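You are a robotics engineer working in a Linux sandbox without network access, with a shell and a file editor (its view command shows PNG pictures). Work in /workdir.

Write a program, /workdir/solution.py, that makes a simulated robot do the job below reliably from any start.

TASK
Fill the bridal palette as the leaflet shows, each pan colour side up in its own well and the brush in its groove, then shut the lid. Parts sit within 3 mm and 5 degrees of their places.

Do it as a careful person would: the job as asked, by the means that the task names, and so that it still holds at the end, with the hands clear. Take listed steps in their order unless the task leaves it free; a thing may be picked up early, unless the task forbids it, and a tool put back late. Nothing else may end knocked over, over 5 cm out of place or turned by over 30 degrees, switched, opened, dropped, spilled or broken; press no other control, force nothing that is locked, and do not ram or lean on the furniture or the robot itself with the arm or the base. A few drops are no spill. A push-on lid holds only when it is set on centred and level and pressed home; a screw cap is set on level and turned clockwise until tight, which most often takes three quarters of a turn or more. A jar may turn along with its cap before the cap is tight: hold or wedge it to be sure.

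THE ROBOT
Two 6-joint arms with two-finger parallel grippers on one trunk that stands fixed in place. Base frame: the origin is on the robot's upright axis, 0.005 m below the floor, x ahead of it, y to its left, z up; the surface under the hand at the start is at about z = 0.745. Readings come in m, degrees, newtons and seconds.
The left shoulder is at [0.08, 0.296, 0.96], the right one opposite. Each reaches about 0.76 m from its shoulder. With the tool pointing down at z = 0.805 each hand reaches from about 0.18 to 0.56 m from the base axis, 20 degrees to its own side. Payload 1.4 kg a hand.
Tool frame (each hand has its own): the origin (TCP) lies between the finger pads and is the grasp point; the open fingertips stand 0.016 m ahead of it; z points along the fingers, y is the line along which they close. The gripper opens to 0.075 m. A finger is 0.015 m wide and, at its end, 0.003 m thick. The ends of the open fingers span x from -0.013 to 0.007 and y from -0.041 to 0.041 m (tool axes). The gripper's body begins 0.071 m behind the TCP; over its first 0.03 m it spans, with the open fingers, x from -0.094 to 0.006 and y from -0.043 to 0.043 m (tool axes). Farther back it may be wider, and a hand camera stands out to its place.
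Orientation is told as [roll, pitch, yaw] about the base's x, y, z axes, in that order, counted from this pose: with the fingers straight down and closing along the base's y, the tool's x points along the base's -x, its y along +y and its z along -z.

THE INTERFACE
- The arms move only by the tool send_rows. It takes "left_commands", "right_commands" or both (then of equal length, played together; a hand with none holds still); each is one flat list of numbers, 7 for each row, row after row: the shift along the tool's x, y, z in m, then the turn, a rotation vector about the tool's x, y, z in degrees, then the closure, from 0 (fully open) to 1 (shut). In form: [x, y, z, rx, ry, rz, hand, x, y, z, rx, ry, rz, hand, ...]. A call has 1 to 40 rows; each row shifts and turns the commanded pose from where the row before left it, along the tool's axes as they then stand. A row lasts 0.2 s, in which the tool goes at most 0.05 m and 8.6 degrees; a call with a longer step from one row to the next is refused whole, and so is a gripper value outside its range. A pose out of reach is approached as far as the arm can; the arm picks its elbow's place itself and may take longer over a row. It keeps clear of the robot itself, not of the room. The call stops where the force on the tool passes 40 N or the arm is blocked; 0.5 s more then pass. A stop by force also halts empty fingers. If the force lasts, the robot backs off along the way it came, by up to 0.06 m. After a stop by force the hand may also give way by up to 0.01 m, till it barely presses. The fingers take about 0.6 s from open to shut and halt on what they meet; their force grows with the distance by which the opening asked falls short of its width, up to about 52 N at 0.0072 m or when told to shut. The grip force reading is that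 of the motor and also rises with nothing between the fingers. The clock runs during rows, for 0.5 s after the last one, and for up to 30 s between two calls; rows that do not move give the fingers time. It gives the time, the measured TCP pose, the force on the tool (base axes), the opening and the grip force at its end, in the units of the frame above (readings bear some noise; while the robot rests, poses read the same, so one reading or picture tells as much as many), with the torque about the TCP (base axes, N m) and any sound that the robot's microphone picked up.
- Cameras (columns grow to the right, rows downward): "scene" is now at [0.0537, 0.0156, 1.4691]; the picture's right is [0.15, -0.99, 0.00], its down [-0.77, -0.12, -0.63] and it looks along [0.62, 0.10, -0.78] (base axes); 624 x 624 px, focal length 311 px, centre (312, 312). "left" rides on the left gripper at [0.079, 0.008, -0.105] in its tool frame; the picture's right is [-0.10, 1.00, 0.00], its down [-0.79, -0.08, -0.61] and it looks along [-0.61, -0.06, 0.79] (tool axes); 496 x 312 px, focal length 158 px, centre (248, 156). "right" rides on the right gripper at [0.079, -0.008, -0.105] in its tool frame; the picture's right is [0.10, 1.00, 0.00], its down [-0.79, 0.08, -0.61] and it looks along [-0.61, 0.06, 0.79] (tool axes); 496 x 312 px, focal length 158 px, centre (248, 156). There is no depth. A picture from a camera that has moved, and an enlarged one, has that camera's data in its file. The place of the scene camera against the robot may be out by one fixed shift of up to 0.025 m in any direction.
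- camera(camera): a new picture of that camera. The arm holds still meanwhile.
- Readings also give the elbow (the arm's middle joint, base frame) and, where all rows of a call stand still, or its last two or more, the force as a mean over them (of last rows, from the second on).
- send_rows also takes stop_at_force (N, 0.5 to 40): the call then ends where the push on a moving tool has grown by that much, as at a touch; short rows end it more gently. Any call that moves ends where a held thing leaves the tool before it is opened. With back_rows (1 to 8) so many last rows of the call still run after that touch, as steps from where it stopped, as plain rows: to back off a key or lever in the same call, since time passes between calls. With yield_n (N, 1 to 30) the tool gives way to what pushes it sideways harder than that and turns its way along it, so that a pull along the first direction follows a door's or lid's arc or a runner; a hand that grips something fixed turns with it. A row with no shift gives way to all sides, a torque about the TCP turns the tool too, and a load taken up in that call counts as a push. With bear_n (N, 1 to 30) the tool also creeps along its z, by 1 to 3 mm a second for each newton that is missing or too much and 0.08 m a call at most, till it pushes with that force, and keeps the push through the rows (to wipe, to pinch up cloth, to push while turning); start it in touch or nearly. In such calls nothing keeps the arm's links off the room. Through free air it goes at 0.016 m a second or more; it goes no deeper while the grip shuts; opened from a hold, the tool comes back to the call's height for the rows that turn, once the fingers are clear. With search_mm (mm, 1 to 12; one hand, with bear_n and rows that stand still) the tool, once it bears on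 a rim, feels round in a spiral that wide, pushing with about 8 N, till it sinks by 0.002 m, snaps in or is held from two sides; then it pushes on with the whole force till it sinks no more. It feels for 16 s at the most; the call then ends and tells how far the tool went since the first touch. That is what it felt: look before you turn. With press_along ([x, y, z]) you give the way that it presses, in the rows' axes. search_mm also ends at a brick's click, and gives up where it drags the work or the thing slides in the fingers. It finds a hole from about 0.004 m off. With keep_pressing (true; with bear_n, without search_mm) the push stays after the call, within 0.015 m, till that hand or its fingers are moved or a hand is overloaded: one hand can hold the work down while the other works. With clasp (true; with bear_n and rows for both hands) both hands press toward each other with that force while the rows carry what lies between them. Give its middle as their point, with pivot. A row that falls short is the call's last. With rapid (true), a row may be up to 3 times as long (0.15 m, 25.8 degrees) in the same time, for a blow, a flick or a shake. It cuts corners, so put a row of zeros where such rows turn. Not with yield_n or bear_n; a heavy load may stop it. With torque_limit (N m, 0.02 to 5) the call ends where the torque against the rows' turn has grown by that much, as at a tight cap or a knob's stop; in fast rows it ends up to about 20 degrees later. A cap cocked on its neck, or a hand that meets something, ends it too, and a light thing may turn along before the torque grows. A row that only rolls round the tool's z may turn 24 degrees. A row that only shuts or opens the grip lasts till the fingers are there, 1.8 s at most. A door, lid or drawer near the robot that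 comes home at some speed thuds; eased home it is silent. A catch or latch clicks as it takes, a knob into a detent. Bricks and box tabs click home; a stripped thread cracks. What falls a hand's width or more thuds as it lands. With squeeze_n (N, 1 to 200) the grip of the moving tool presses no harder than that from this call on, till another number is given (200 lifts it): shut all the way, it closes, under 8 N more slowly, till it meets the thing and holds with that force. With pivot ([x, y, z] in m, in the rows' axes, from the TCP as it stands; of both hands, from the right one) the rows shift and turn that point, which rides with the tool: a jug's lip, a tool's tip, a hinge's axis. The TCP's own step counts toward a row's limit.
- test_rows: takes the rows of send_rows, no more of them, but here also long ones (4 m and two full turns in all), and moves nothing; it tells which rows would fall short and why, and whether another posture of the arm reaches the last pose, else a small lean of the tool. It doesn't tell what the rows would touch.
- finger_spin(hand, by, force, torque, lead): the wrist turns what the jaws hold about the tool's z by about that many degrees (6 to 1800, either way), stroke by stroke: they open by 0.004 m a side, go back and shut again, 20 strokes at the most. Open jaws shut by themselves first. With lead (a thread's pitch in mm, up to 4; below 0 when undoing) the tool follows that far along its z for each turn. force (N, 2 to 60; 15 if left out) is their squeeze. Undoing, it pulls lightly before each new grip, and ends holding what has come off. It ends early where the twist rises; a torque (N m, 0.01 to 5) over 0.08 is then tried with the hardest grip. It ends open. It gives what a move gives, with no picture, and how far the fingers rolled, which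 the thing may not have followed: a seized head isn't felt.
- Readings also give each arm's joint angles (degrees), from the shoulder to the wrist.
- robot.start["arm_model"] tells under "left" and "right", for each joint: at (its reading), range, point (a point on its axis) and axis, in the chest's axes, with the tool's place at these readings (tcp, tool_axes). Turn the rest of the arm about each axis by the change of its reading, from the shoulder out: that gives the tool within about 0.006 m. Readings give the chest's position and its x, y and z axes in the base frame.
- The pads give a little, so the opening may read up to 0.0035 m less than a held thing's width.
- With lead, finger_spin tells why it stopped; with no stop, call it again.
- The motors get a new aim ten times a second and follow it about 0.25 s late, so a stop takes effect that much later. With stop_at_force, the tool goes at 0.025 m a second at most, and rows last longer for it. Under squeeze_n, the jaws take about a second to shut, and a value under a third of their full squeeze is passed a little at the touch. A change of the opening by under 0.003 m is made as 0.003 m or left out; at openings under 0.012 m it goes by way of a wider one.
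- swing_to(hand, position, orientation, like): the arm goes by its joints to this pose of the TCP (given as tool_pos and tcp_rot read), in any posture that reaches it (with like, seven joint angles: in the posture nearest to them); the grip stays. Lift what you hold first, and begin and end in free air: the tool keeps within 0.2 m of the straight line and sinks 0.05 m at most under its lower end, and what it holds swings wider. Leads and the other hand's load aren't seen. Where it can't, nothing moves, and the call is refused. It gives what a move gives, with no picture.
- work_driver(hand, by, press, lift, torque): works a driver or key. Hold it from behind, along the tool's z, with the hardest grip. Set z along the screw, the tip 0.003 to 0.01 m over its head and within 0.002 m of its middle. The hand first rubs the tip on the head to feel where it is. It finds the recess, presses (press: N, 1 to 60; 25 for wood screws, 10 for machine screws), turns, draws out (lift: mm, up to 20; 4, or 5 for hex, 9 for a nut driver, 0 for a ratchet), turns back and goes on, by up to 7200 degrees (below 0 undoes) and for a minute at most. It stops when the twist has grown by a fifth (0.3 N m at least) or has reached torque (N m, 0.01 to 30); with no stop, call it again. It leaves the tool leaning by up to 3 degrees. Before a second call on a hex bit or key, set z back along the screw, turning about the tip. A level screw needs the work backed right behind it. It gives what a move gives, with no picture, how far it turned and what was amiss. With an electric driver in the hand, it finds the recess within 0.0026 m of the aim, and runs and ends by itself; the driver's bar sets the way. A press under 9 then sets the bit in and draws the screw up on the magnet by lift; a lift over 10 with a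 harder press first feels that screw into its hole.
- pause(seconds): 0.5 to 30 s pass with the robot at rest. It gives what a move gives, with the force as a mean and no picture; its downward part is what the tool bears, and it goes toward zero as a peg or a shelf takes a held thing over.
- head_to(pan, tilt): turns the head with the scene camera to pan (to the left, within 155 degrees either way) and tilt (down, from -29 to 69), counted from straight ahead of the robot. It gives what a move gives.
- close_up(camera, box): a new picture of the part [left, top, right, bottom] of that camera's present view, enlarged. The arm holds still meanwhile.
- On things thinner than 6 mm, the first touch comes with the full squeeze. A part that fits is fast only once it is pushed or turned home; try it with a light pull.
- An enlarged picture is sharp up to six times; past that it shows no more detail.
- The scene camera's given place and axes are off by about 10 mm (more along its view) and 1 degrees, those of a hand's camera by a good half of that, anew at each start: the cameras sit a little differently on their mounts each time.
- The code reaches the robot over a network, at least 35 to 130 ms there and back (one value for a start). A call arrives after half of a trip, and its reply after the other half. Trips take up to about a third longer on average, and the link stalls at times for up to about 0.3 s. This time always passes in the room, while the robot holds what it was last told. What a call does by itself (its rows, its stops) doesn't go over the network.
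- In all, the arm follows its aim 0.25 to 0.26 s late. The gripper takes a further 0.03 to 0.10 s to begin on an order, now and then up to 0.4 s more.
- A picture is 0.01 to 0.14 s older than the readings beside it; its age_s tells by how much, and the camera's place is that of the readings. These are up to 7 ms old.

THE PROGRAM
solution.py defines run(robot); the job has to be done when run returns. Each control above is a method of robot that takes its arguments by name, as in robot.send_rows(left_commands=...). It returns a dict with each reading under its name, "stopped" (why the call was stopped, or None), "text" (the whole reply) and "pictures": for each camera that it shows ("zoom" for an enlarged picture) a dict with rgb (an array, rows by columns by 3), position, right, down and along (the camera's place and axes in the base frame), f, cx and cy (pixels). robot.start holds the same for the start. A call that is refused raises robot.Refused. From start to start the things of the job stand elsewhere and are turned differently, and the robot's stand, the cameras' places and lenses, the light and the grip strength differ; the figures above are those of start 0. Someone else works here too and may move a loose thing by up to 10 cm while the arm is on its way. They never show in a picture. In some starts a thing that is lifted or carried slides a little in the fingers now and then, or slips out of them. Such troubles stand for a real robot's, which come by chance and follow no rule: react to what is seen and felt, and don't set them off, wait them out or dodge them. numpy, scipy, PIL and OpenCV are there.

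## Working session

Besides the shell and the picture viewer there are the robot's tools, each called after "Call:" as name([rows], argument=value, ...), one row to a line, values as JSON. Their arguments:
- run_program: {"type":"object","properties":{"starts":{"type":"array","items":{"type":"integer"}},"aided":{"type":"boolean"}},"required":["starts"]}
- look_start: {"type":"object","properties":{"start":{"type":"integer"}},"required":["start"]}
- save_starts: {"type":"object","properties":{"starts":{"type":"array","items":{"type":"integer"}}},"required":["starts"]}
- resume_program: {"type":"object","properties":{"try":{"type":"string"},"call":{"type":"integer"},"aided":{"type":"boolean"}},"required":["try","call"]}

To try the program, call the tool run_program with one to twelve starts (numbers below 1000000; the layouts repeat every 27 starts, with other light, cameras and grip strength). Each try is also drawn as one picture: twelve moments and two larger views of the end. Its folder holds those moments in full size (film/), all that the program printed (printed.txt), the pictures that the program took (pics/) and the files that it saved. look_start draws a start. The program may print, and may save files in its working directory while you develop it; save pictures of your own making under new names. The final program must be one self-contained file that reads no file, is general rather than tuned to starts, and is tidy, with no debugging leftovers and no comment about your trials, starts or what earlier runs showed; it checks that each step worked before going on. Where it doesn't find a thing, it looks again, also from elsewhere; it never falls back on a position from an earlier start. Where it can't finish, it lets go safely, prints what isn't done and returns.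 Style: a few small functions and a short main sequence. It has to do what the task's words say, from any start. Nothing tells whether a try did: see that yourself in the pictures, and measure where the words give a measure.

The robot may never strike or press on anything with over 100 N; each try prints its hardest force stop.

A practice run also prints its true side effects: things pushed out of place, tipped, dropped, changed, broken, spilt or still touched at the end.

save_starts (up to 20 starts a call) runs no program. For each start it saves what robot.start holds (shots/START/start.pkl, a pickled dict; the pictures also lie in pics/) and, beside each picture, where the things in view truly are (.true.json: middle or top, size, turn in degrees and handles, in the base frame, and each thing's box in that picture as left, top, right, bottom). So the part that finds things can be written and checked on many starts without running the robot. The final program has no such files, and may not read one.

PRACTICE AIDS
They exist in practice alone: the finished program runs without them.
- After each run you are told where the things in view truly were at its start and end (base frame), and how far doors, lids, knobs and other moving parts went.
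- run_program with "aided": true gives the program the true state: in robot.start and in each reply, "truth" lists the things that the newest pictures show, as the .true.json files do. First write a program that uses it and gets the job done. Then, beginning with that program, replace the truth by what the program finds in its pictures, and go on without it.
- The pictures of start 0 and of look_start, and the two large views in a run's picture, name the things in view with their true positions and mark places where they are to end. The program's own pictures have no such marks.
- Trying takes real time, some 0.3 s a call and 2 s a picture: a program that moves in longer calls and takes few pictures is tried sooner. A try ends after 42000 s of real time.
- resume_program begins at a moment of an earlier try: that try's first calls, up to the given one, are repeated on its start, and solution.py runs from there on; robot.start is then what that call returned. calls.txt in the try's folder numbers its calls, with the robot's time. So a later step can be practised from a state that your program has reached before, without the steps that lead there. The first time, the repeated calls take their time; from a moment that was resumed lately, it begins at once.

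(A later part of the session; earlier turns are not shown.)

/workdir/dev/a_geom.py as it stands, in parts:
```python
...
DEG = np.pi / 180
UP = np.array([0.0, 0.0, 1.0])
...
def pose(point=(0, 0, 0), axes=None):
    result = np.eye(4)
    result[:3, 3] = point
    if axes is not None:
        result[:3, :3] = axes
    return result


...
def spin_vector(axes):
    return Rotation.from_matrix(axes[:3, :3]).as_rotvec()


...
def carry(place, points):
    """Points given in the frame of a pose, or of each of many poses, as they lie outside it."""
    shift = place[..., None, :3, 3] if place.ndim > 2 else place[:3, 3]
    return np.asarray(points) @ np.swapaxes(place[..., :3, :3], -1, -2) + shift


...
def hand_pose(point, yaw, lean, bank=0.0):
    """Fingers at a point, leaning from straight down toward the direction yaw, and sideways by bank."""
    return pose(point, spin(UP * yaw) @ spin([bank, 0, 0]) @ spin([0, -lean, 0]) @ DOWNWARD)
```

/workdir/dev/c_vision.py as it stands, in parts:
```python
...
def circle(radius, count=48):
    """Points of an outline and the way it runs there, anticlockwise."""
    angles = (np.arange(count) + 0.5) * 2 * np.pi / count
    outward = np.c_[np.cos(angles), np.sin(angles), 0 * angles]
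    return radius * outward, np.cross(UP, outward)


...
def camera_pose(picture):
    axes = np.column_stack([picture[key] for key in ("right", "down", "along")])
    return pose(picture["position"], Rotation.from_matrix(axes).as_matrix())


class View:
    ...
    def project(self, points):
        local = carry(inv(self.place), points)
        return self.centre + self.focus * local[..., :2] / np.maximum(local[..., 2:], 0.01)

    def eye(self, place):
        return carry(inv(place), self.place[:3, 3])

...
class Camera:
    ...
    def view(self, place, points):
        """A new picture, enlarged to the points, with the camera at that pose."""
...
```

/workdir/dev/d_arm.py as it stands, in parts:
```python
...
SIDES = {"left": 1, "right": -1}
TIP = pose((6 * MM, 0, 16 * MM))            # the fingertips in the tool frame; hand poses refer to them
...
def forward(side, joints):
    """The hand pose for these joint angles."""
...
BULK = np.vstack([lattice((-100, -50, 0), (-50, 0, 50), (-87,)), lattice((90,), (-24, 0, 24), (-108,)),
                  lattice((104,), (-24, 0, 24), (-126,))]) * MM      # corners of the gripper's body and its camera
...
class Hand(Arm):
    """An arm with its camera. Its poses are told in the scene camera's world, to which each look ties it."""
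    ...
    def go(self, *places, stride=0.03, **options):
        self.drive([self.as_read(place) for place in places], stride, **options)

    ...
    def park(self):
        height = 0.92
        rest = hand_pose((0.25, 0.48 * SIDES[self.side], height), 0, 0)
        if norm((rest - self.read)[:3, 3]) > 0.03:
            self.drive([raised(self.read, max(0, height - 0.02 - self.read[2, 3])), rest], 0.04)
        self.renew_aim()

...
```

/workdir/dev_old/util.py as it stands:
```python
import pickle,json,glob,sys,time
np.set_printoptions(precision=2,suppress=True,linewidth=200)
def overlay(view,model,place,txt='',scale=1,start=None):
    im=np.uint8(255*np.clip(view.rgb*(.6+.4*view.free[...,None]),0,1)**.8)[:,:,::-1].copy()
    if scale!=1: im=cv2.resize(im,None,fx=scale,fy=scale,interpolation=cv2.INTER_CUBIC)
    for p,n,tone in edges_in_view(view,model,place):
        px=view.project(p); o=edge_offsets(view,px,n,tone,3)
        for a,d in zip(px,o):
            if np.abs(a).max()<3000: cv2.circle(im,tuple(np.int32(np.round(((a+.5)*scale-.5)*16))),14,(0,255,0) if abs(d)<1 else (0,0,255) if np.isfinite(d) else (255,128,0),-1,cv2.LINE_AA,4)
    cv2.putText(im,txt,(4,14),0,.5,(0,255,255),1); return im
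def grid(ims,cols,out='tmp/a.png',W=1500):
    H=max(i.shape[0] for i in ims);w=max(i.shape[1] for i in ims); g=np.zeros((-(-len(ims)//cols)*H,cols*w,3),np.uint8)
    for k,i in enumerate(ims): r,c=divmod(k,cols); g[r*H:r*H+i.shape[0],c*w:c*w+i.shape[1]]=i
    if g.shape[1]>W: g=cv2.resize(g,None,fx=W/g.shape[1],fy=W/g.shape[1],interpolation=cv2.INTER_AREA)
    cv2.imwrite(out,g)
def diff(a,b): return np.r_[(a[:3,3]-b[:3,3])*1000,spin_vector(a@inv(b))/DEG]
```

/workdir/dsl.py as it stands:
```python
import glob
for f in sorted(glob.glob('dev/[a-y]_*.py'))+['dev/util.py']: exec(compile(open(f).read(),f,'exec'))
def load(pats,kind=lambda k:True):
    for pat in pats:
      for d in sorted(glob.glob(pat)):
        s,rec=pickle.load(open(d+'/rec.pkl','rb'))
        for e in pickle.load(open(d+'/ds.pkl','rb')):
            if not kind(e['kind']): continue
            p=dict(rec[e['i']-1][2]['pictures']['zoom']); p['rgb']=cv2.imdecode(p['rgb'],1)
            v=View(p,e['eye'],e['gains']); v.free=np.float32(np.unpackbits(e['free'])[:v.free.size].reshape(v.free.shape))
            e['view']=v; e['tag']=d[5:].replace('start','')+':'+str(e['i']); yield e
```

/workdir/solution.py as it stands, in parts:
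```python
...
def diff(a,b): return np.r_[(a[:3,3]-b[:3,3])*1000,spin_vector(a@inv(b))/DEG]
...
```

View /workdir/tmp/a.png

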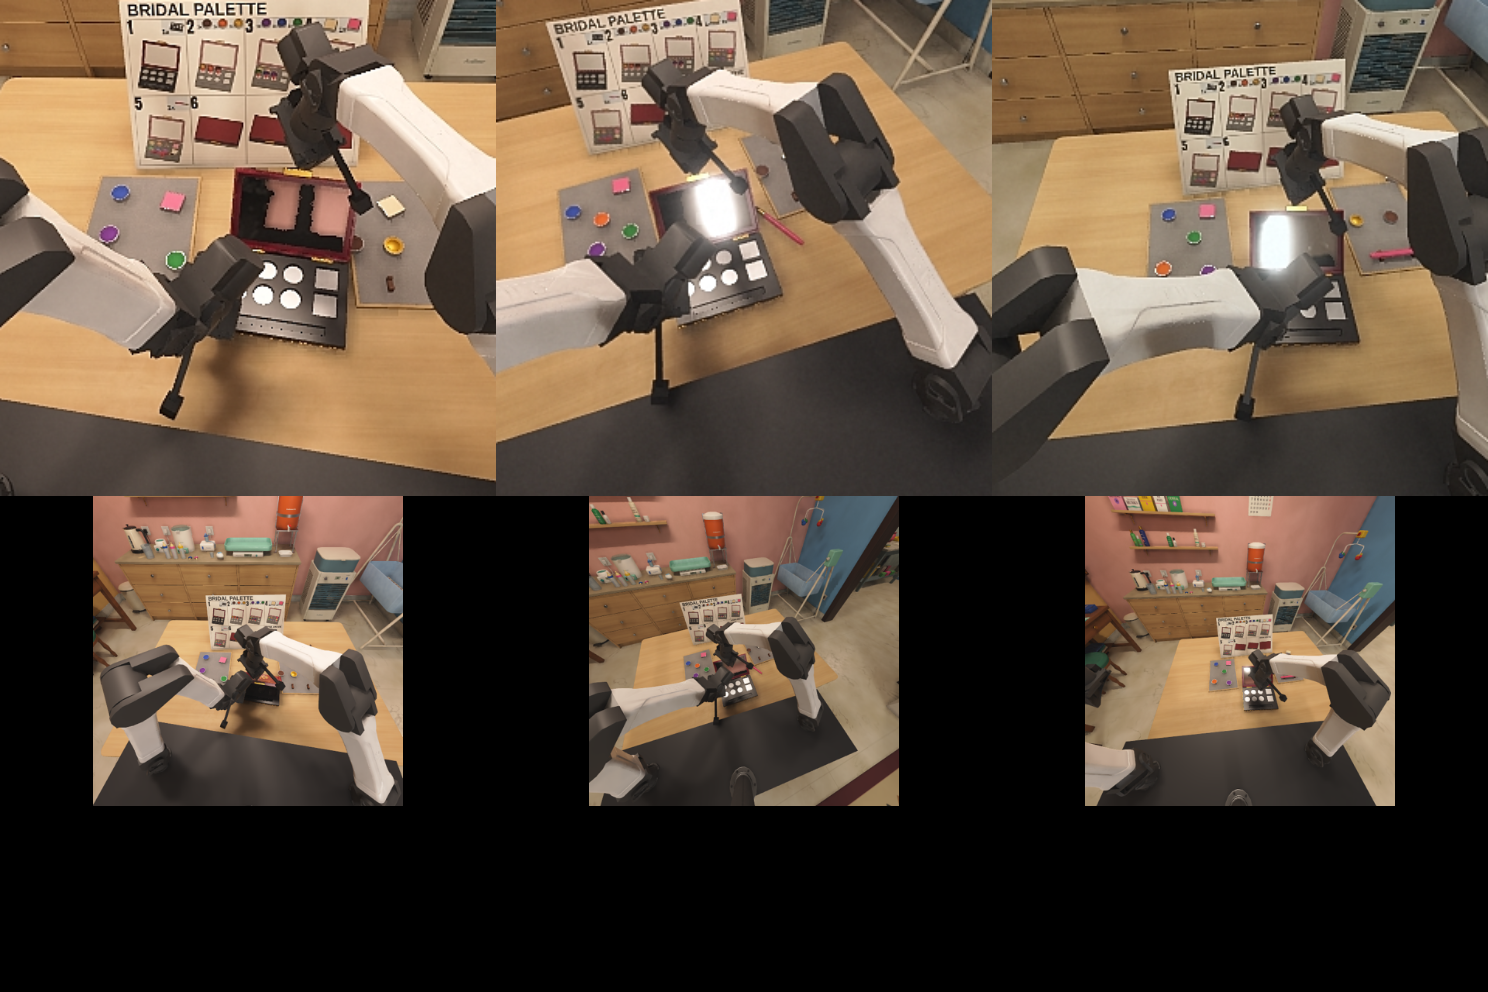

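```bash
cd /workdir && python3 - <<'E'
exec(open('dsl.py').read())
import collections
C=collections.Counter()
for d in glob.glob('runs/01[12]_*'):
    s,rec=pickle.load(open(d+'/rec.pkl','rb'))
    for i,(k,a,r) in enumerate(rec):
        for l in r['text'].split('\n'):
            if not l.startswith(('left_','right_','time','chest','head','left joints','right joints','stops so')):
                key=''.join(c for c in l if not c.isdigit())[:60]
                if not C[key]: print(d,i+1,l[:330],[k for k in r if k[:5] not in('left_','right','chest')])
                C[key]+=1
print(s['arm_model']['left'].keys() if isinstance(s['arm_model']['left'],dict) else 0, str(s['arm_model']['left'])[:900])
E
```

```text
runs/011_start18 3 3.62 times; it has an f, cx and cy of its own ['stopped', 'text', '3.62 times; it has an f, cx and cy of its own', 'truth', 'pictures']
runs/012_start6 34 left hand out of reach, approached as far as the arm can: row 3 (row 3: the arm would meet the robot's body; short by 0.005 m and 0.0 degrees) ['stopped', 'text', 'time', 'left hand out of reach, approached as far as the arm can', "left joints allow a turn about the tool's z of", 'head pan, tilt', 'truth', 'pictures']
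runs/012_start6 37 taken ['stopped', 'text', 'taken', 'truth', 'pictures']
runs/012_start6 50 right hand out of reach, approached as far as the arm can: row 1 (row 1: the arm would meet the other arm; short by 0.005 m and 1.0 degrees) ['stopped', 'text', 'time', 'head pan, tilt', 'truth', 'pictures']
runs/012_start22 70 stopped in row 10 (right hand): the force on the tool passed its limit at 42 N (the readings are from after the stop); the commanded pose is now the measured one ['stopped', 'text', 'time', 'head pan, tilt', 'stops so far', 'stopped in row 10 (right hand)', 'truth', 'pictures']
runs/012_start22 122 heard: thud ['stopped', 'text', 'time', 'head pan, tilt', 'heard', 'stops so far', 'truth', 'pictures']
dict_keys(['at', 'range', 'point', 'axis', 'slides', 'tcp', 'tool_axes']) {'at': [-23.68, 6.63, 0.0, 102.97, 70.98, 90.41, -23.21], 'range': [[-148.0, 173.0], [-88.0, 118.0], [0.0, 0.0], [2.0, 175.0], [-88.0, 88.0], [2.0, 178.0], [-118.0, 118.0]], 'point': [[0.06, 0.3, -0.0409], [0.0783, 0.308, 0.0], [0.0783, 0.308, 0.0], [0.1062, 0.3203, 0.2622], [0.336, 0.4211, 0.2366], [0.3715, 0.4366, 0.1622], [0.3349, 0.4209, 0.1273]], 'axis': [[0.0, 0.0, -1.0], [-0.4017, 0.9158, 0.0], [0.0, 0.0, 0.0], [-0.4017, 0.9158, 0.0], [-0.4017, 0.9158, 0.0], [0.9157, 0.4017, -0.0101], [0.0121, -0.0025, 0.9999]], 'slides': [False, False, False, False, False, False, False], 'tcp': [0.2893, 0.4208, -0.0032], 'tool_axes': [[-0.9999, -0.0082, 0.0121], [-0.0082, 1.0, 0.0026], [-0.0121, 0.0025, -0.9999]]}
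```

```bash
cd /workdir
cat dev/a_geom.py dev/c_vision.py dev/d_arm.py > solution.py; cat >> solution.py <<'E'
import re,pickle
def run(robot):
    hs=[Hand(robot,s) for s in SIDES]
    for h in hs: h.park()
    h=hs[0]; out=[]
    for y in (.3,.0):
      for yaw in (-90,-45,0,45):
        for lean in (0,15,35):
          for z in (.76,.8,.86):
            ps=[forward('left',h.aim)]+[hand_pose((.40-.007*k,y,z),yaw*DEG,lean*DEG) for k in range(39)]
            rows=[]
            for a,b in zip(ps,ps[1:]):
                s=TIP@inv(a)@b@inv(TIP); rows+=[*map(float,s[:3,3]),*map(float,spin_vector(s)/DEG),0]
            t=robot.test_rows(left_commands=rows)['text']; out.append((y,yaw,lean,z,t))
    pickle.dump(out,open('t.pkl','wb')); print(out[0])
    a=hs[1]; eye=camera_pose(robot.start['pictures']['scene']); p=np.array([.42,-.2,1.08]); y=eye[:3,3]-p; y/=norm(y); z=np.cross(UP,y); z/=norm(z); z*=np.sign(z[0])
    T=min([pose(p,np.c_[np.cross(sg*y,z),sg*y,z]) for sg in (1,-1)],key=a.strain); a.go(T)
    v=Camera(robot,'scene').view(eye,carry(a.read,[[0,0,.02],[.14,0,-.1],[-.12,0,-.1],[0,0,-.22]]))
    im=np.uint8(np.clip(v.rgb,0,1)**.6*255)[:,:,::-1].copy()
    for q in v.project(carry(a.read,np.vstack([BULK,[[0,0,0],a.mount[:3,3]]]))): cv2.circle(im,tuple(np.int32(q)),2,(0,0,255),-1)
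    cv2.imwrite('prof.png',im); print(norm(np.diff(v.project(carry(a.read,[[.07,0,-.1],[.07,0,-.11]])),axis=0)))
E
```

```text
(no output)
```

Call:
run_program(starts=[0], aided=true)

```text
start 0: the program ran to its end; ended at 14 s after 78 calls; force stops 0; side effects: none; picture: runs/013_start0/film.png
truly, at the start (base frame, m): bridal palette middle [0.478, 0.057, 0.753], turned -78.0 degrees; eyeshadow pan middle [0.494, -0.151, 0.759], turned 118.0 degrees; eyeshadow pan middle [0.377, 0.271, 0.759], turned -7.0 degrees; eyeshadow pan middle [0.489, -0.086, 0.759], turned 84.0 degrees; eyeshadow pan middle [0.417, 0.196, 0.759], turned 32.0 degrees; eyeshadow pan middle [0.535, 0.327, 0.759], turned -83.0 degrees; eyeshadow pan middle [0.448, 0.319, 0.759], turned 84.0 degrees; blusher pan middle [0.529, 0.23, 0.759], turned 84.0 degrees; highlighter pan middle [0.574, -0.149, 0.759], turned -55.0 degrees; eyeshadow brush middle [0.658, -0.27, 0.751], turned 9.0 degrees; pan board middle [0.466, 0.274, 0.749], turned -83.0 degrees; palette lid middle [0.6, 0.083, 0.803], turned to 135.0 degrees (shut 0.0, open 135.0); brush board middle [0.52, -0.173, 0.755], turned -83.0 degrees
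truly, at the end (base frame, m): bridal palette middle [0.478, 0.057, 0.753], turned -78.0 degrees; eyeshadow pan middle [0.494, -0.151, 0.759], turned 118.0 degrees; eyeshadow pan middle [0.377, 0.271, 0.759], turned -7.0 degrees; eyeshadow pan middle [0.489, -0.086, 0.759], turned 84.0 degrees; eyeshadow pan middle [0.417, 0.196, 0.759], turned 32.0 degrees; eyeshadow pan middle [0.535, 0.327, 0.759], turned -83.0 degrees; eyeshadow pan middle [0.448, 0.319, 0.759], turned 84.0 degrees; blusher pan middle [0.529, 0.23, 0.759], turned 84.0 degrees; highlighter pan middle [0.574, -0.149, 0.759], turned -55.0 degrees; eyeshadow brush middle [0.658, -0.27, 0.751], turned 9.0 degrees; pan board middle [0.466, 0.274, 0.749], turned -83.0 degrees; brush board middle [0.52, -0.173, 0.755], turned -83.0 degrees
truly, parts that move: palette lid turns from 0 (shut) to 135 (open) degrees: 135 at the start, 135 to 135 on the way, 135 at the end
(0.3, -90, 0, 0.76, "left hand would fall short: row 27, 28, 29, 30, 31, 32, 33, 34, 35, 36, 37, 38, 39 (row 27: the arm would meet the robot's body; short by 0.009 m and 0.0 degrees; no clear posture reaches the last pose from here)")
29.311924733180437
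```

View /workdir/runs/013_start0/prof.png

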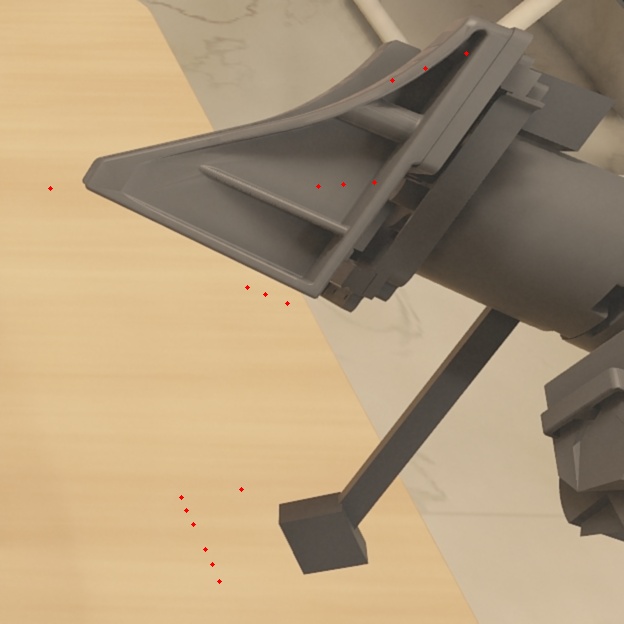

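```bash
cd /workdir && cat mk.sh && wc -l dev/*.py && cat dev/a_geom.py dev/c_vision.py
```

```text
#!/bin/sh
# builds the dev version of solution.py (with tracing); "mk.sh final" builds the clean one
cd /workdir; cat dev/[a-y]_*.py > solution.py
[ "$1" = final ] || cat dev/util.py dev/z_debug.py >> solution.py
python3 -c "import ast;ast.parse(open('solution.py').read())"
   84 dev/a_geom.py
  311 dev/c_vision.py
  186 dev/d_arm.py
  206 dev/e_scene.py
   35 dev/exp1.py
   30 dev/exp2.py
   49 dev/exp3.py
   49 dev/exp4.py
   97 dev/f_plan.py
  120 dev/g_parts.py
  117 dev/h_palette.py
   30 dev/i_main.py
   41 dev/kin.py
   27 dev/util.py
   91 dev/z_debug.py
 1473 total
"""Fills the bridal palette as its leaflet shows and shuts the lid.

The scene camera finds the things. Each grip and each fit is then steered by the hand's own camera,
which measures the part against the fingers and against its well. Lengths are in m, poses are 4x4.
"""
import itertools

import cv2
import numpy as np
from numpy.linalg import inv, norm
from scipy.spatial.transform import Rotation

MM = 0.001
DEG = np.pi / 180
UP = np.array([0.0, 0.0, 1.0])
DOWNWARD = np.diag([-1.0, 1.0, -1.0])


class Trouble(Exception):
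    """A step did not work and has to be begun anew."""


# ---------------------------------------------------------------- poses

def pose(point=(0, 0, 0), axes=None):
    result = np.eye(4)
    result[:3, 3] = point
    if axes is not None:
        result[:3, :3] = axes
    return result


def spin(vector):
    return cv2.Rodrigues(np.asarray(vector, float))[0]


def spin_vector(axes):
    return Rotation.from_matrix(axes[:3, :3]).as_rotvec()


def level(point, yaw):
    return pose(point, spin(UP * yaw))


def heading(place):
    return np.arctan2(-place[0, 1], place[1, 1])


def slope(place):
    return np.arccos(np.clip(place[2, 2], -1, 1))


def wrap(angle, period=2 * np.pi):
    return (angle + period / 2) % period - period / 2


def carry(place, points):
    """Points given in the frame of a pose, or of each of many poses, as they lie outside it."""
    shift = place[..., None, :3, 3] if place.ndim > 2 else place[:3, 3]
    return np.asarray(points) @ np.swapaxes(place[..., :3, :3], -1, -2) + shift


def lattice(*axes):
    return np.array(list(itertools.product(*axes)), float)


def raised(place, height):
    return pose(UP * height) @ place


def blend(start, end, share):
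    turn = spin(spin_vector(end[:3, :3] @ start[:3, :3].T) * share)
    return pose(start[:3, 3] + share * (end[:3, 3] - start[:3, 3]), turn @ start[:3, :3])


def step_count(start, end, stride, turn):
    step = inv(start) @ end
    return int(max(norm(step[:3, 3]) / stride, norm(spin_vector(step)) / turn)) + 1


def hand_pose(point, yaw, lean, bank=0.0):
    """Fingers at a point, leaning from straight down toward the direction yaw, and sideways by bank."""
    return pose(point, spin(UP * yaw) @ spin([bank, 0, 0]) @ spin([0, -lean, 0]) @ DOWNWARD)


# ---------------------------------------------------------------- the things

# The leaflet: the parts in the order of its steps, and their places in mm from the middle of the palette's top,
# with x toward the square wells and y toward the hinge. The brush's bristles point along x.
LEAFLET = {"brown": (12, 38), "orange": (-30, 38), "gold": (-72, 38),
           "purple": (12, -4), "blue": (-30, -4), "green": (-72, -4),
           "cream": (65.2, -6), "pink": (65.2, 38), "brush": (0, -48)}
SQUARES = ("cream", "pink")
# Hue and its spread in degrees, least and most saturation, in a picture that is balanced on the table's wood.
WOOD = np.array([0.76, 0.58, 0.36])
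COLOURS = {"brown": (15, 10, 0.3, 0.68), "orange": (19, 8, 0.68, 1), "gold": (37, 11, 0.7, 1),
           "purple": (300, 24, 0.3, 1), "blue": (230, 22, 0.28, 1), "green": (115, 30, 0.3, 1),
           "cream": (39, 12, 0.2, 0.45), "pink": (351, 13, 0.33, 0.8), "brush": (352, 13, 0.4, 1),
           "wood": (32, 9, 0.38, 0.85), "felt": (25, 40, 0.05, 0.36)}
PALETTE = np.array([98, 66, 16]) * MM        # half length, half width, height
HINGE, LID_LENGTH, LID_THICKNESS, LID_OPEN = 68.5 * MM, 134 * MM, 11 * MM, 135 * DEG
WELL_DEPTH, PART_HEIGHT, BOARD_HEIGHT = 6 * MM, 12 * MM, 8 * MM
HANDLE = np.array([[-66, -57, -46, 10, 36], [4.5, 5.5, 6, 6, 5.8]]) * MM       # the brush's radius along its length


def half_width(name):
    return (6 if name == "brush" else 18 if name in SQUARES else 16) * MM


def stand(name):
    """How high a part's origin (a pan's top, the brush's axis) lies over what it rests on."""
    return PART_HEIGHT / 2 if name == "brush" else PART_HEIGHT


def seat(name):
    return pose((*np.array(LEAFLET[name]) * MM, stand(name) - WELL_DEPTH))


def symmetries(name):
    count = 1 if name == "brush" else 4 if name in SQUARES else 36
    return np.array([level((0, 0, 0), 2 * np.pi * k / count) for k in range(count)])


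def body(name, margin=0.0):
    """Points whose hull is the part."""
    if name == "brush":
        return lattice((-1, 1), (-1, 1), (-1, 1)) * (np.array([66, 6, 6]) * MM + margin)
    half = half_width(name) + margin
    top = lattice((-half, half), (-half, half), (0,)) if name in SQUARES else circle(half, 16)[0]
    return np.vstack([top, top - UP * PART_HEIGHT])


def base_body(margin=0.0):
    return lattice((-1, 1), (-1, 1), (-1, 0)) * (PALETTE + (margin, margin, 0))


def lid_pose(angle):
    """The lid in the palette's frame: its origin is on the hinge, and when shut it lies along -y."""
    return pose((0, HINGE, 0), spin([-angle, 0, 0]))


def lid_body(margin=0.0):
    return lattice((-PALETTE[0] - margin, PALETTE[0] + margin), (0, -LID_LENGTH - 4 * margin), (0, LID_THICKNESS + margin))


def circle(radius, count=48):
    """Points of an outline and the way it runs there, anticlockwise."""
    angles = (np.arange(count) + 0.5) * 2 * np.pi / count
    outward = np.c_[np.cos(angles), np.sin(angles), 0 * angles]
    return radius * outward, np.cross(UP, outward)


def rectangle(half_x, half_y, count=48):
    outward = np.repeat([[1.0, 0, 0], [0, 1, 0], [-1, 0, 0], [0, -1, 0]], count // 4, axis=0)
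    along = np.cross(UP, outward)
    return (outward + along * np.tile(np.linspace(-0.88, 0.88, count // 4), 4)[:, None]) * (half_x, half_y, 0), along


def pan_ring(name, margin, count=48):
    half = half_width(name) + margin
    return rectangle(half, half, count) if name in SQUARES else circle(half, count)


def handle_outline(eye):
    """The border of the brush's coloured handle as seen from the eye."""
    toward = np.array([0, *eye[1:]]) / norm(eye[1:])
    across = np.cross(toward, (1, 0, 0))
    lengths, arc = np.linspace(-63, 33, 28), np.linspace(-1, 1, 9)
    grazing = np.arccos(6 * MM / norm(eye[1:]))
    runs = [(lengths, -grazing + 0 * lengths), (lengths[::-1], grazing + 0 * lengths), (36 + 0 * arc, arc),
            (-66 + 0 * arc, np.pi + arc if eye[0] < HANDLE[0, 0] else -arc)]
    lines = [np.outer(x * MM, (1, 0, 0)) + np.interp(x * MM, *HANDLE)[:, None]
             * (np.outer(np.cos(angle), toward) + np.outer(np.sin(angle), across)) for x, angle in runs]
    along = np.vstack([np.diff(line, axis=0) for line in lines])
    return np.vstack([(line[1:] + line[:-1]) / 2 for line in lines]), along / norm(along, axis=1)[:, None]


def part_model(name):
    """A model tells for an eye in its own frame the edges in view: (points, directions, tone on their left)."""
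    if name == "brush":
        return lambda eye: [(*handle_outline(eye), name)]
    return lambda eye: [(*pan_ring(name, -0.7 * MM, 96), name)]


def floor_outline(name, eye):
    """The border of what shows of an empty well's bright floor."""
    middle = seat(name)[:3, 3] * (1, 1, 0)
    order = np.inf if name in SQUARES else 2
    rim, floor = (0.75 * MM, 0.0), (-0.9 * MM, 0.4 * MM - WELL_DEPTH)
    edges = []
    for (margin, height), (other_margin, other_height) in ((rim, floor), (floor, rim)):
        points, along = pan_ring(name, margin, 40)
        points = points + middle + UP * height
        through = eye + (points - eye) * (other_height - eye[2]) / (height - eye[2])
        shown = norm((through - middle)[:, :2], order, axis=1) < half_width(name) + other_margin - 0.3 * MM
        edges.append((points[shown], along[shown], "bright"))
    return edges


def palette_model(filled):
    """The palette with the parts that are in it, given with their poses in its frame."""
    def model(eye):
        points, along = rectangle(*PALETTE[:2], 120)
        facing = np.sum(np.cross(along, UP) * (eye - points), axis=1) > 0
        clear = ~facing & (along[:, 0] > -0.5)
        edges = [(points[clear], -along[clear], "bright")]
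        for name in list(LEAFLET)[:-1]:
            if name in filled:
                points, along = pan_ring(name, -0.7 * MM, 32)
                edges.append((carry(filled[name], points), along @ filled[name][:3, :3].T, name))
            else:
                edges += floor_outline(name, eye)
        return edges
    return model


# ---------------------------------------------------------------- seeing

def camera_pose(picture):
    axes = np.column_stack([picture[key] for key in ("right", "down", "along")])
    return pose(picture["position"], Rotation.from_matrix(axes).as_matrix())


class View:
    """A picture with its camera's pose."""

    def __init__(self, picture, place, gains=1.0):
        self.rgb = cv2.GaussianBlur(np.float32(np.asarray(picture["rgb"]) / 255 * gains), (0, 0), 0.7)
        self.place, self.focus = place, picture["f"]
        self.centre = np.array([picture["cx"], picture["cy"]]) - 0.5
        self.free = np.zeros(self.rgb.shape[:2], np.float32)
        self.free[3:-3, 3:-3] = 1

    def project(self, points):
        local = carry(inv(self.place), points)
        return self.centre + self.focus * local[..., :2] / np.maximum(local[..., 2:], 0.01)

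    def eye(self, place):
        return carry(inv(place), self.place[:3, 3])

    def cover(self, points):
        """Rules out the part of the picture that a convex body hides."""
        hull = cv2.convexHull(np.int32(np.round(self.project(points))))
        cv2.fillConvexPoly(self.free, hull, 0)


class Camera:
    def __init__(self, robot, name):
        self.robot, self.name = robot, name
        self.whole = robot.start["pictures"][name]
        colours = View(self.whole, pose()).rgb
        rows, columns = colours.shape[:2]
        colours = colours[rows // 3:, :] if name == "scene" else colours[:rows // 2, columns // 5:-columns // 5]
        self.gains = WOOD / np.median(colours[likeness(colours, "wood") > 0.5], axis=0)

    def view(self, place, points):
        """A new picture, enlarged to the points, with the camera at that pose."""
        pixels = View(self.whole, place).project(points)
        size = np.array(np.shape(self.whole["rgb"])[1::-1])
        low, high = np.clip([pixels.min(axis=0), pixels.max(axis=0)], 0, size)
        half = size / 2 * np.clip(np.max((high - low) / size), 1 / 7, 0.95)
        middle = np.clip((low + high) / 2, half, size - half)
        box = [int(value) for value in (*(middle - half), *(middle + half))]
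        return View(self.robot.close_up(camera=self.name, box=box)["pictures"]["zoom"], place, self.gains)


def sample(image, pixels):
    grid = np.float32(pixels).reshape(-1, pixels.shape[-2], 2)
    return cv2.remap(image, grid, None, cv2.INTER_LINEAR).reshape(pixels.shape[:-1] + image.shape[2:])


def disc(radius):
    return cv2.getStructuringElement(cv2.MORPH_ELLIPSE, (2 * radius + 1, 2 * radius + 1))


def likeness(rgb, tone, slack=0.0):
    """From 0 to 1, how well colours match one of COLOURS."""
    hsv = cv2.cvtColor(np.float32(rgb).reshape(1, -1, 3), cv2.COLOR_RGB2HSV).reshape(rgb.shape)
    hue, spread, least, most = COLOURS[tone]
    return (np.clip((spread - np.abs(wrap(hsv[..., 0] - hue, 360))) / 4 + 0.5 + slack, 0, 1)
            * np.clip(np.minimum(hsv[..., 1] - least, most + 0.04 - hsv[..., 1]) / 0.08 + 0.5 + slack, 0, 1))


def resemblance(rgb, own):
    """From 0 to 1, how well colours pass for a given one in more or less light."""
    ratios = np.log((rgb + 0.06) / (own + 0.06))
    return np.exp(-(ratios.mean(axis=-1) / 0.6) ** 2 - ratios.var(axis=-1) / 0.15 ** 2)


def edge_strength(inner, outer, tone):
    """How clearly the colours on the two sides of a line tell an edge of that tone."""
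    scale = np.maximum(norm(inner, axis=-1), norm(outer, axis=-1)) + 0.05
    if tone == "bright":
        return np.maximum((inner - outer).sum(-1), 0) / 1.7 / scale
    return likeness(inner, tone, 0.5) * (1 - 0.5 * likeness(outer, tone)) * norm(inner - outer, axis=-1) / scale


def edges_in_view(view, model, place):
    """The model's edges at that pose: their points, the outward normals in the picture, and their tones."""
    for points, along, tone in model(view.eye(place)):
        if len(points):
            run = view.project(carry(place, points + along * 1e-4)) - view.project(carry(place, points))
            yield carry(place, points), run[:, ::-1] * (-1, 1) / (norm(run, axis=1)[:, None] + 1e-12), tone


def seek(view, model, place, span, depths=(0,)):
    """Shifts the model across the line of sight to where its edges show best."""
    sight = place[:3, 3] - view.place[:3, 3]
    across = np.cross(sight, view.place[:3, 1])
    axes = np.array([axis / norm(axis) for axis in (across, np.cross(sight, across), sight)])
    steps = np.linspace(-span, span, 25)
    shifts = lattice(steps, steps, depths) @ axes
    reach = max(2.0, 0.09 * span * view.focus / norm(sight))
    score = np.zeros(len(shifts))
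    for points, normals, tone in edges_in_view(view, model, place):
        pixels, normals = view.project(points[::2] + shifts[:, None]), normals[::2] * reach
        strength = edge_strength(sample(view.rgb, pixels - normals), sample(view.rgb, pixels + normals), tone)
        score += (np.minimum(strength, 0.5 if tone == "bright" else 0.15) * sample(view.free, pixels)).sum(axis=1)
    return pose(shifts[np.argmax(score)]) @ place


def edge_offsets(view, pixels, normals, tone, reach):
    """How far along each normal the true edge lies, in pixels; NaN where none shows."""
    steps = np.arange(-reach - 3, reach + 3.1, 0.5)
    lines = pixels[:, None] + normals[:, None] * steps[:, None]
    beside = normals[:, None, ::-1] * (1, -1)
    colours = sum(sample(view.rgb, lines + beside * side) for side in (-1.5, 0, 1.5)) / 3
    change = (colours[:, 2:] - colours[:, :-2])[:, 4:-4]
    inner, outer = colours[:, :-10], colours[:, 10:]
    free = sample(view.free, pixels) > 0.5
    if tone == "bright":
        steep = np.maximum(-change.sum(-1), 0) / 1.7
        fitting = edge_strength(inner, outer, tone) / (norm(outer, axis=-1) + 0.05)
    else:
        steep = norm(change, axis=-1)
        inside = colours[:, :len(steps) // 2 - 2]
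        inside = inside[(likeness(inside, tone, 1.5) > 0.5) & free[:, None]]
        if len(inside) < 20:
            return np.full(len(pixels), np.nan)
        fitting = resemblance(inner, np.median(inside, axis=0))
        if reach < 4 and tone != "brush":
            deepest = inner[:, :1]
            fitting = fitting * np.exp(-(norm(inner - deepest, axis=-1) / (0.15 * norm(deepest, axis=-1) + 0.02)) ** 2)
    rows = np.arange(len(pixels))
    peak = np.argmax(steep * fitting, axis=1)
    shown = (fitting[rows, peak] > 0.25) & ((norm(inner - outer, axis=-1) - 0.04 * norm(inner, axis=-1))[rows, peak] > 0.012)
    for _ in range(3):
        peak = np.clip(peak, 1, steep.shape[1] - 2)
        before, at, after = (steep[rows, peak + k] for k in (-1, 0, 1))
        offsets = steps[peak + 5] + 0.25 * (after - before) / np.maximum(2 * at - before - after, 1e-6)
        peak = peak + np.argmax([before, at, after], axis=0) - 1
    shown &= (at >= before) & (at >= after) & free
    return np.where(shown, offsets, np.nan)


def fit(view, model, start, doubt, reaches=(12, 8, 5, 3, 3, 3)):
    """Fits a model's pose to the picture's edges. Doubt is how far off (m, rad) the start may be.

    Returns the pose and the share of the edges in view that were found where it puts them.
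    """
    place, firmness = start, np.repeat(1 / np.array(doubt), 3)
    for reach in reaches:
        groups = list(edges_in_view(view, model, place))
        points, normals = (np.vstack([group[k] for group in groups]) for k in (0, 1))
        offsets = np.concatenate([edge_offsets(view, view.project(p), n, tone, reach) for p, n, tone in groups])
        in_view = np.sum(sample(view.free, view.project(points)) > 0.5)
        found = np.isfinite(offsets)
        if found.sum() < 12:
            return start, 0.0
        points, normals, offsets = points[found], normals[found], offsets[found]
        pull = np.sum((view.project(points + np.eye(3)[:, None] * 1e-5) - view.project(points)) * normals, -1).T / 1e-5
        slopes = np.c_[pull, np.cross(points - place[:3, 3], pull)]
        back = np.r_[start[:3, 3] - place[:3, 3], spin_vector(start @ inv(place))]
        step = np.zeros(6)
        for width in reach * np.array([1, 0.6, 0.4, 0.3, 0.25]):
            weights = 1 / (1 + ((offsets - slopes @ step) / width) ** 2) ** 2 / (reach / 4) ** 2
            step = np.linalg.solve(slopes.T * weights @ slopes + np.diag(firmness ** 2),
                                   slopes.T * weights @ offsets + firmness ** 2 * back)
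        place = pose(place[:3, 3] + step[:3], spin(step[3:]) @ place[:3, :3])
    close = np.abs(offsets - slopes @ step) < np.clip(0.5 * MM * norm(pull, axis=1), 1, 2)
    return place, close.sum() / max(in_view, 40)


def fingertips(view):
    """The pixels of the two dark fingertips that rise from the picture's lower edge."""
    dark = np.uint8(view.rgb.max(axis=2) < 0.6 * np.percentile(view.rgb.max(axis=2), 70))
    solid = cv2.morphologyEx(dark, cv2.MORPH_OPEN, disc(4))
    labels = cv2.connectedComponents(solid)[1]
    tips = []
    for half in np.array_split(labels[-1], 2):
        finger = np.uint8(labels == np.bincount(half, half > 0).argmax())
        rows, columns = np.nonzero(cv2.dilate(finger, disc(8)) & dark)
        tips.append((columns[rows < rows.min() + 4].mean(), rows.min()))
    return np.array(tips)
```

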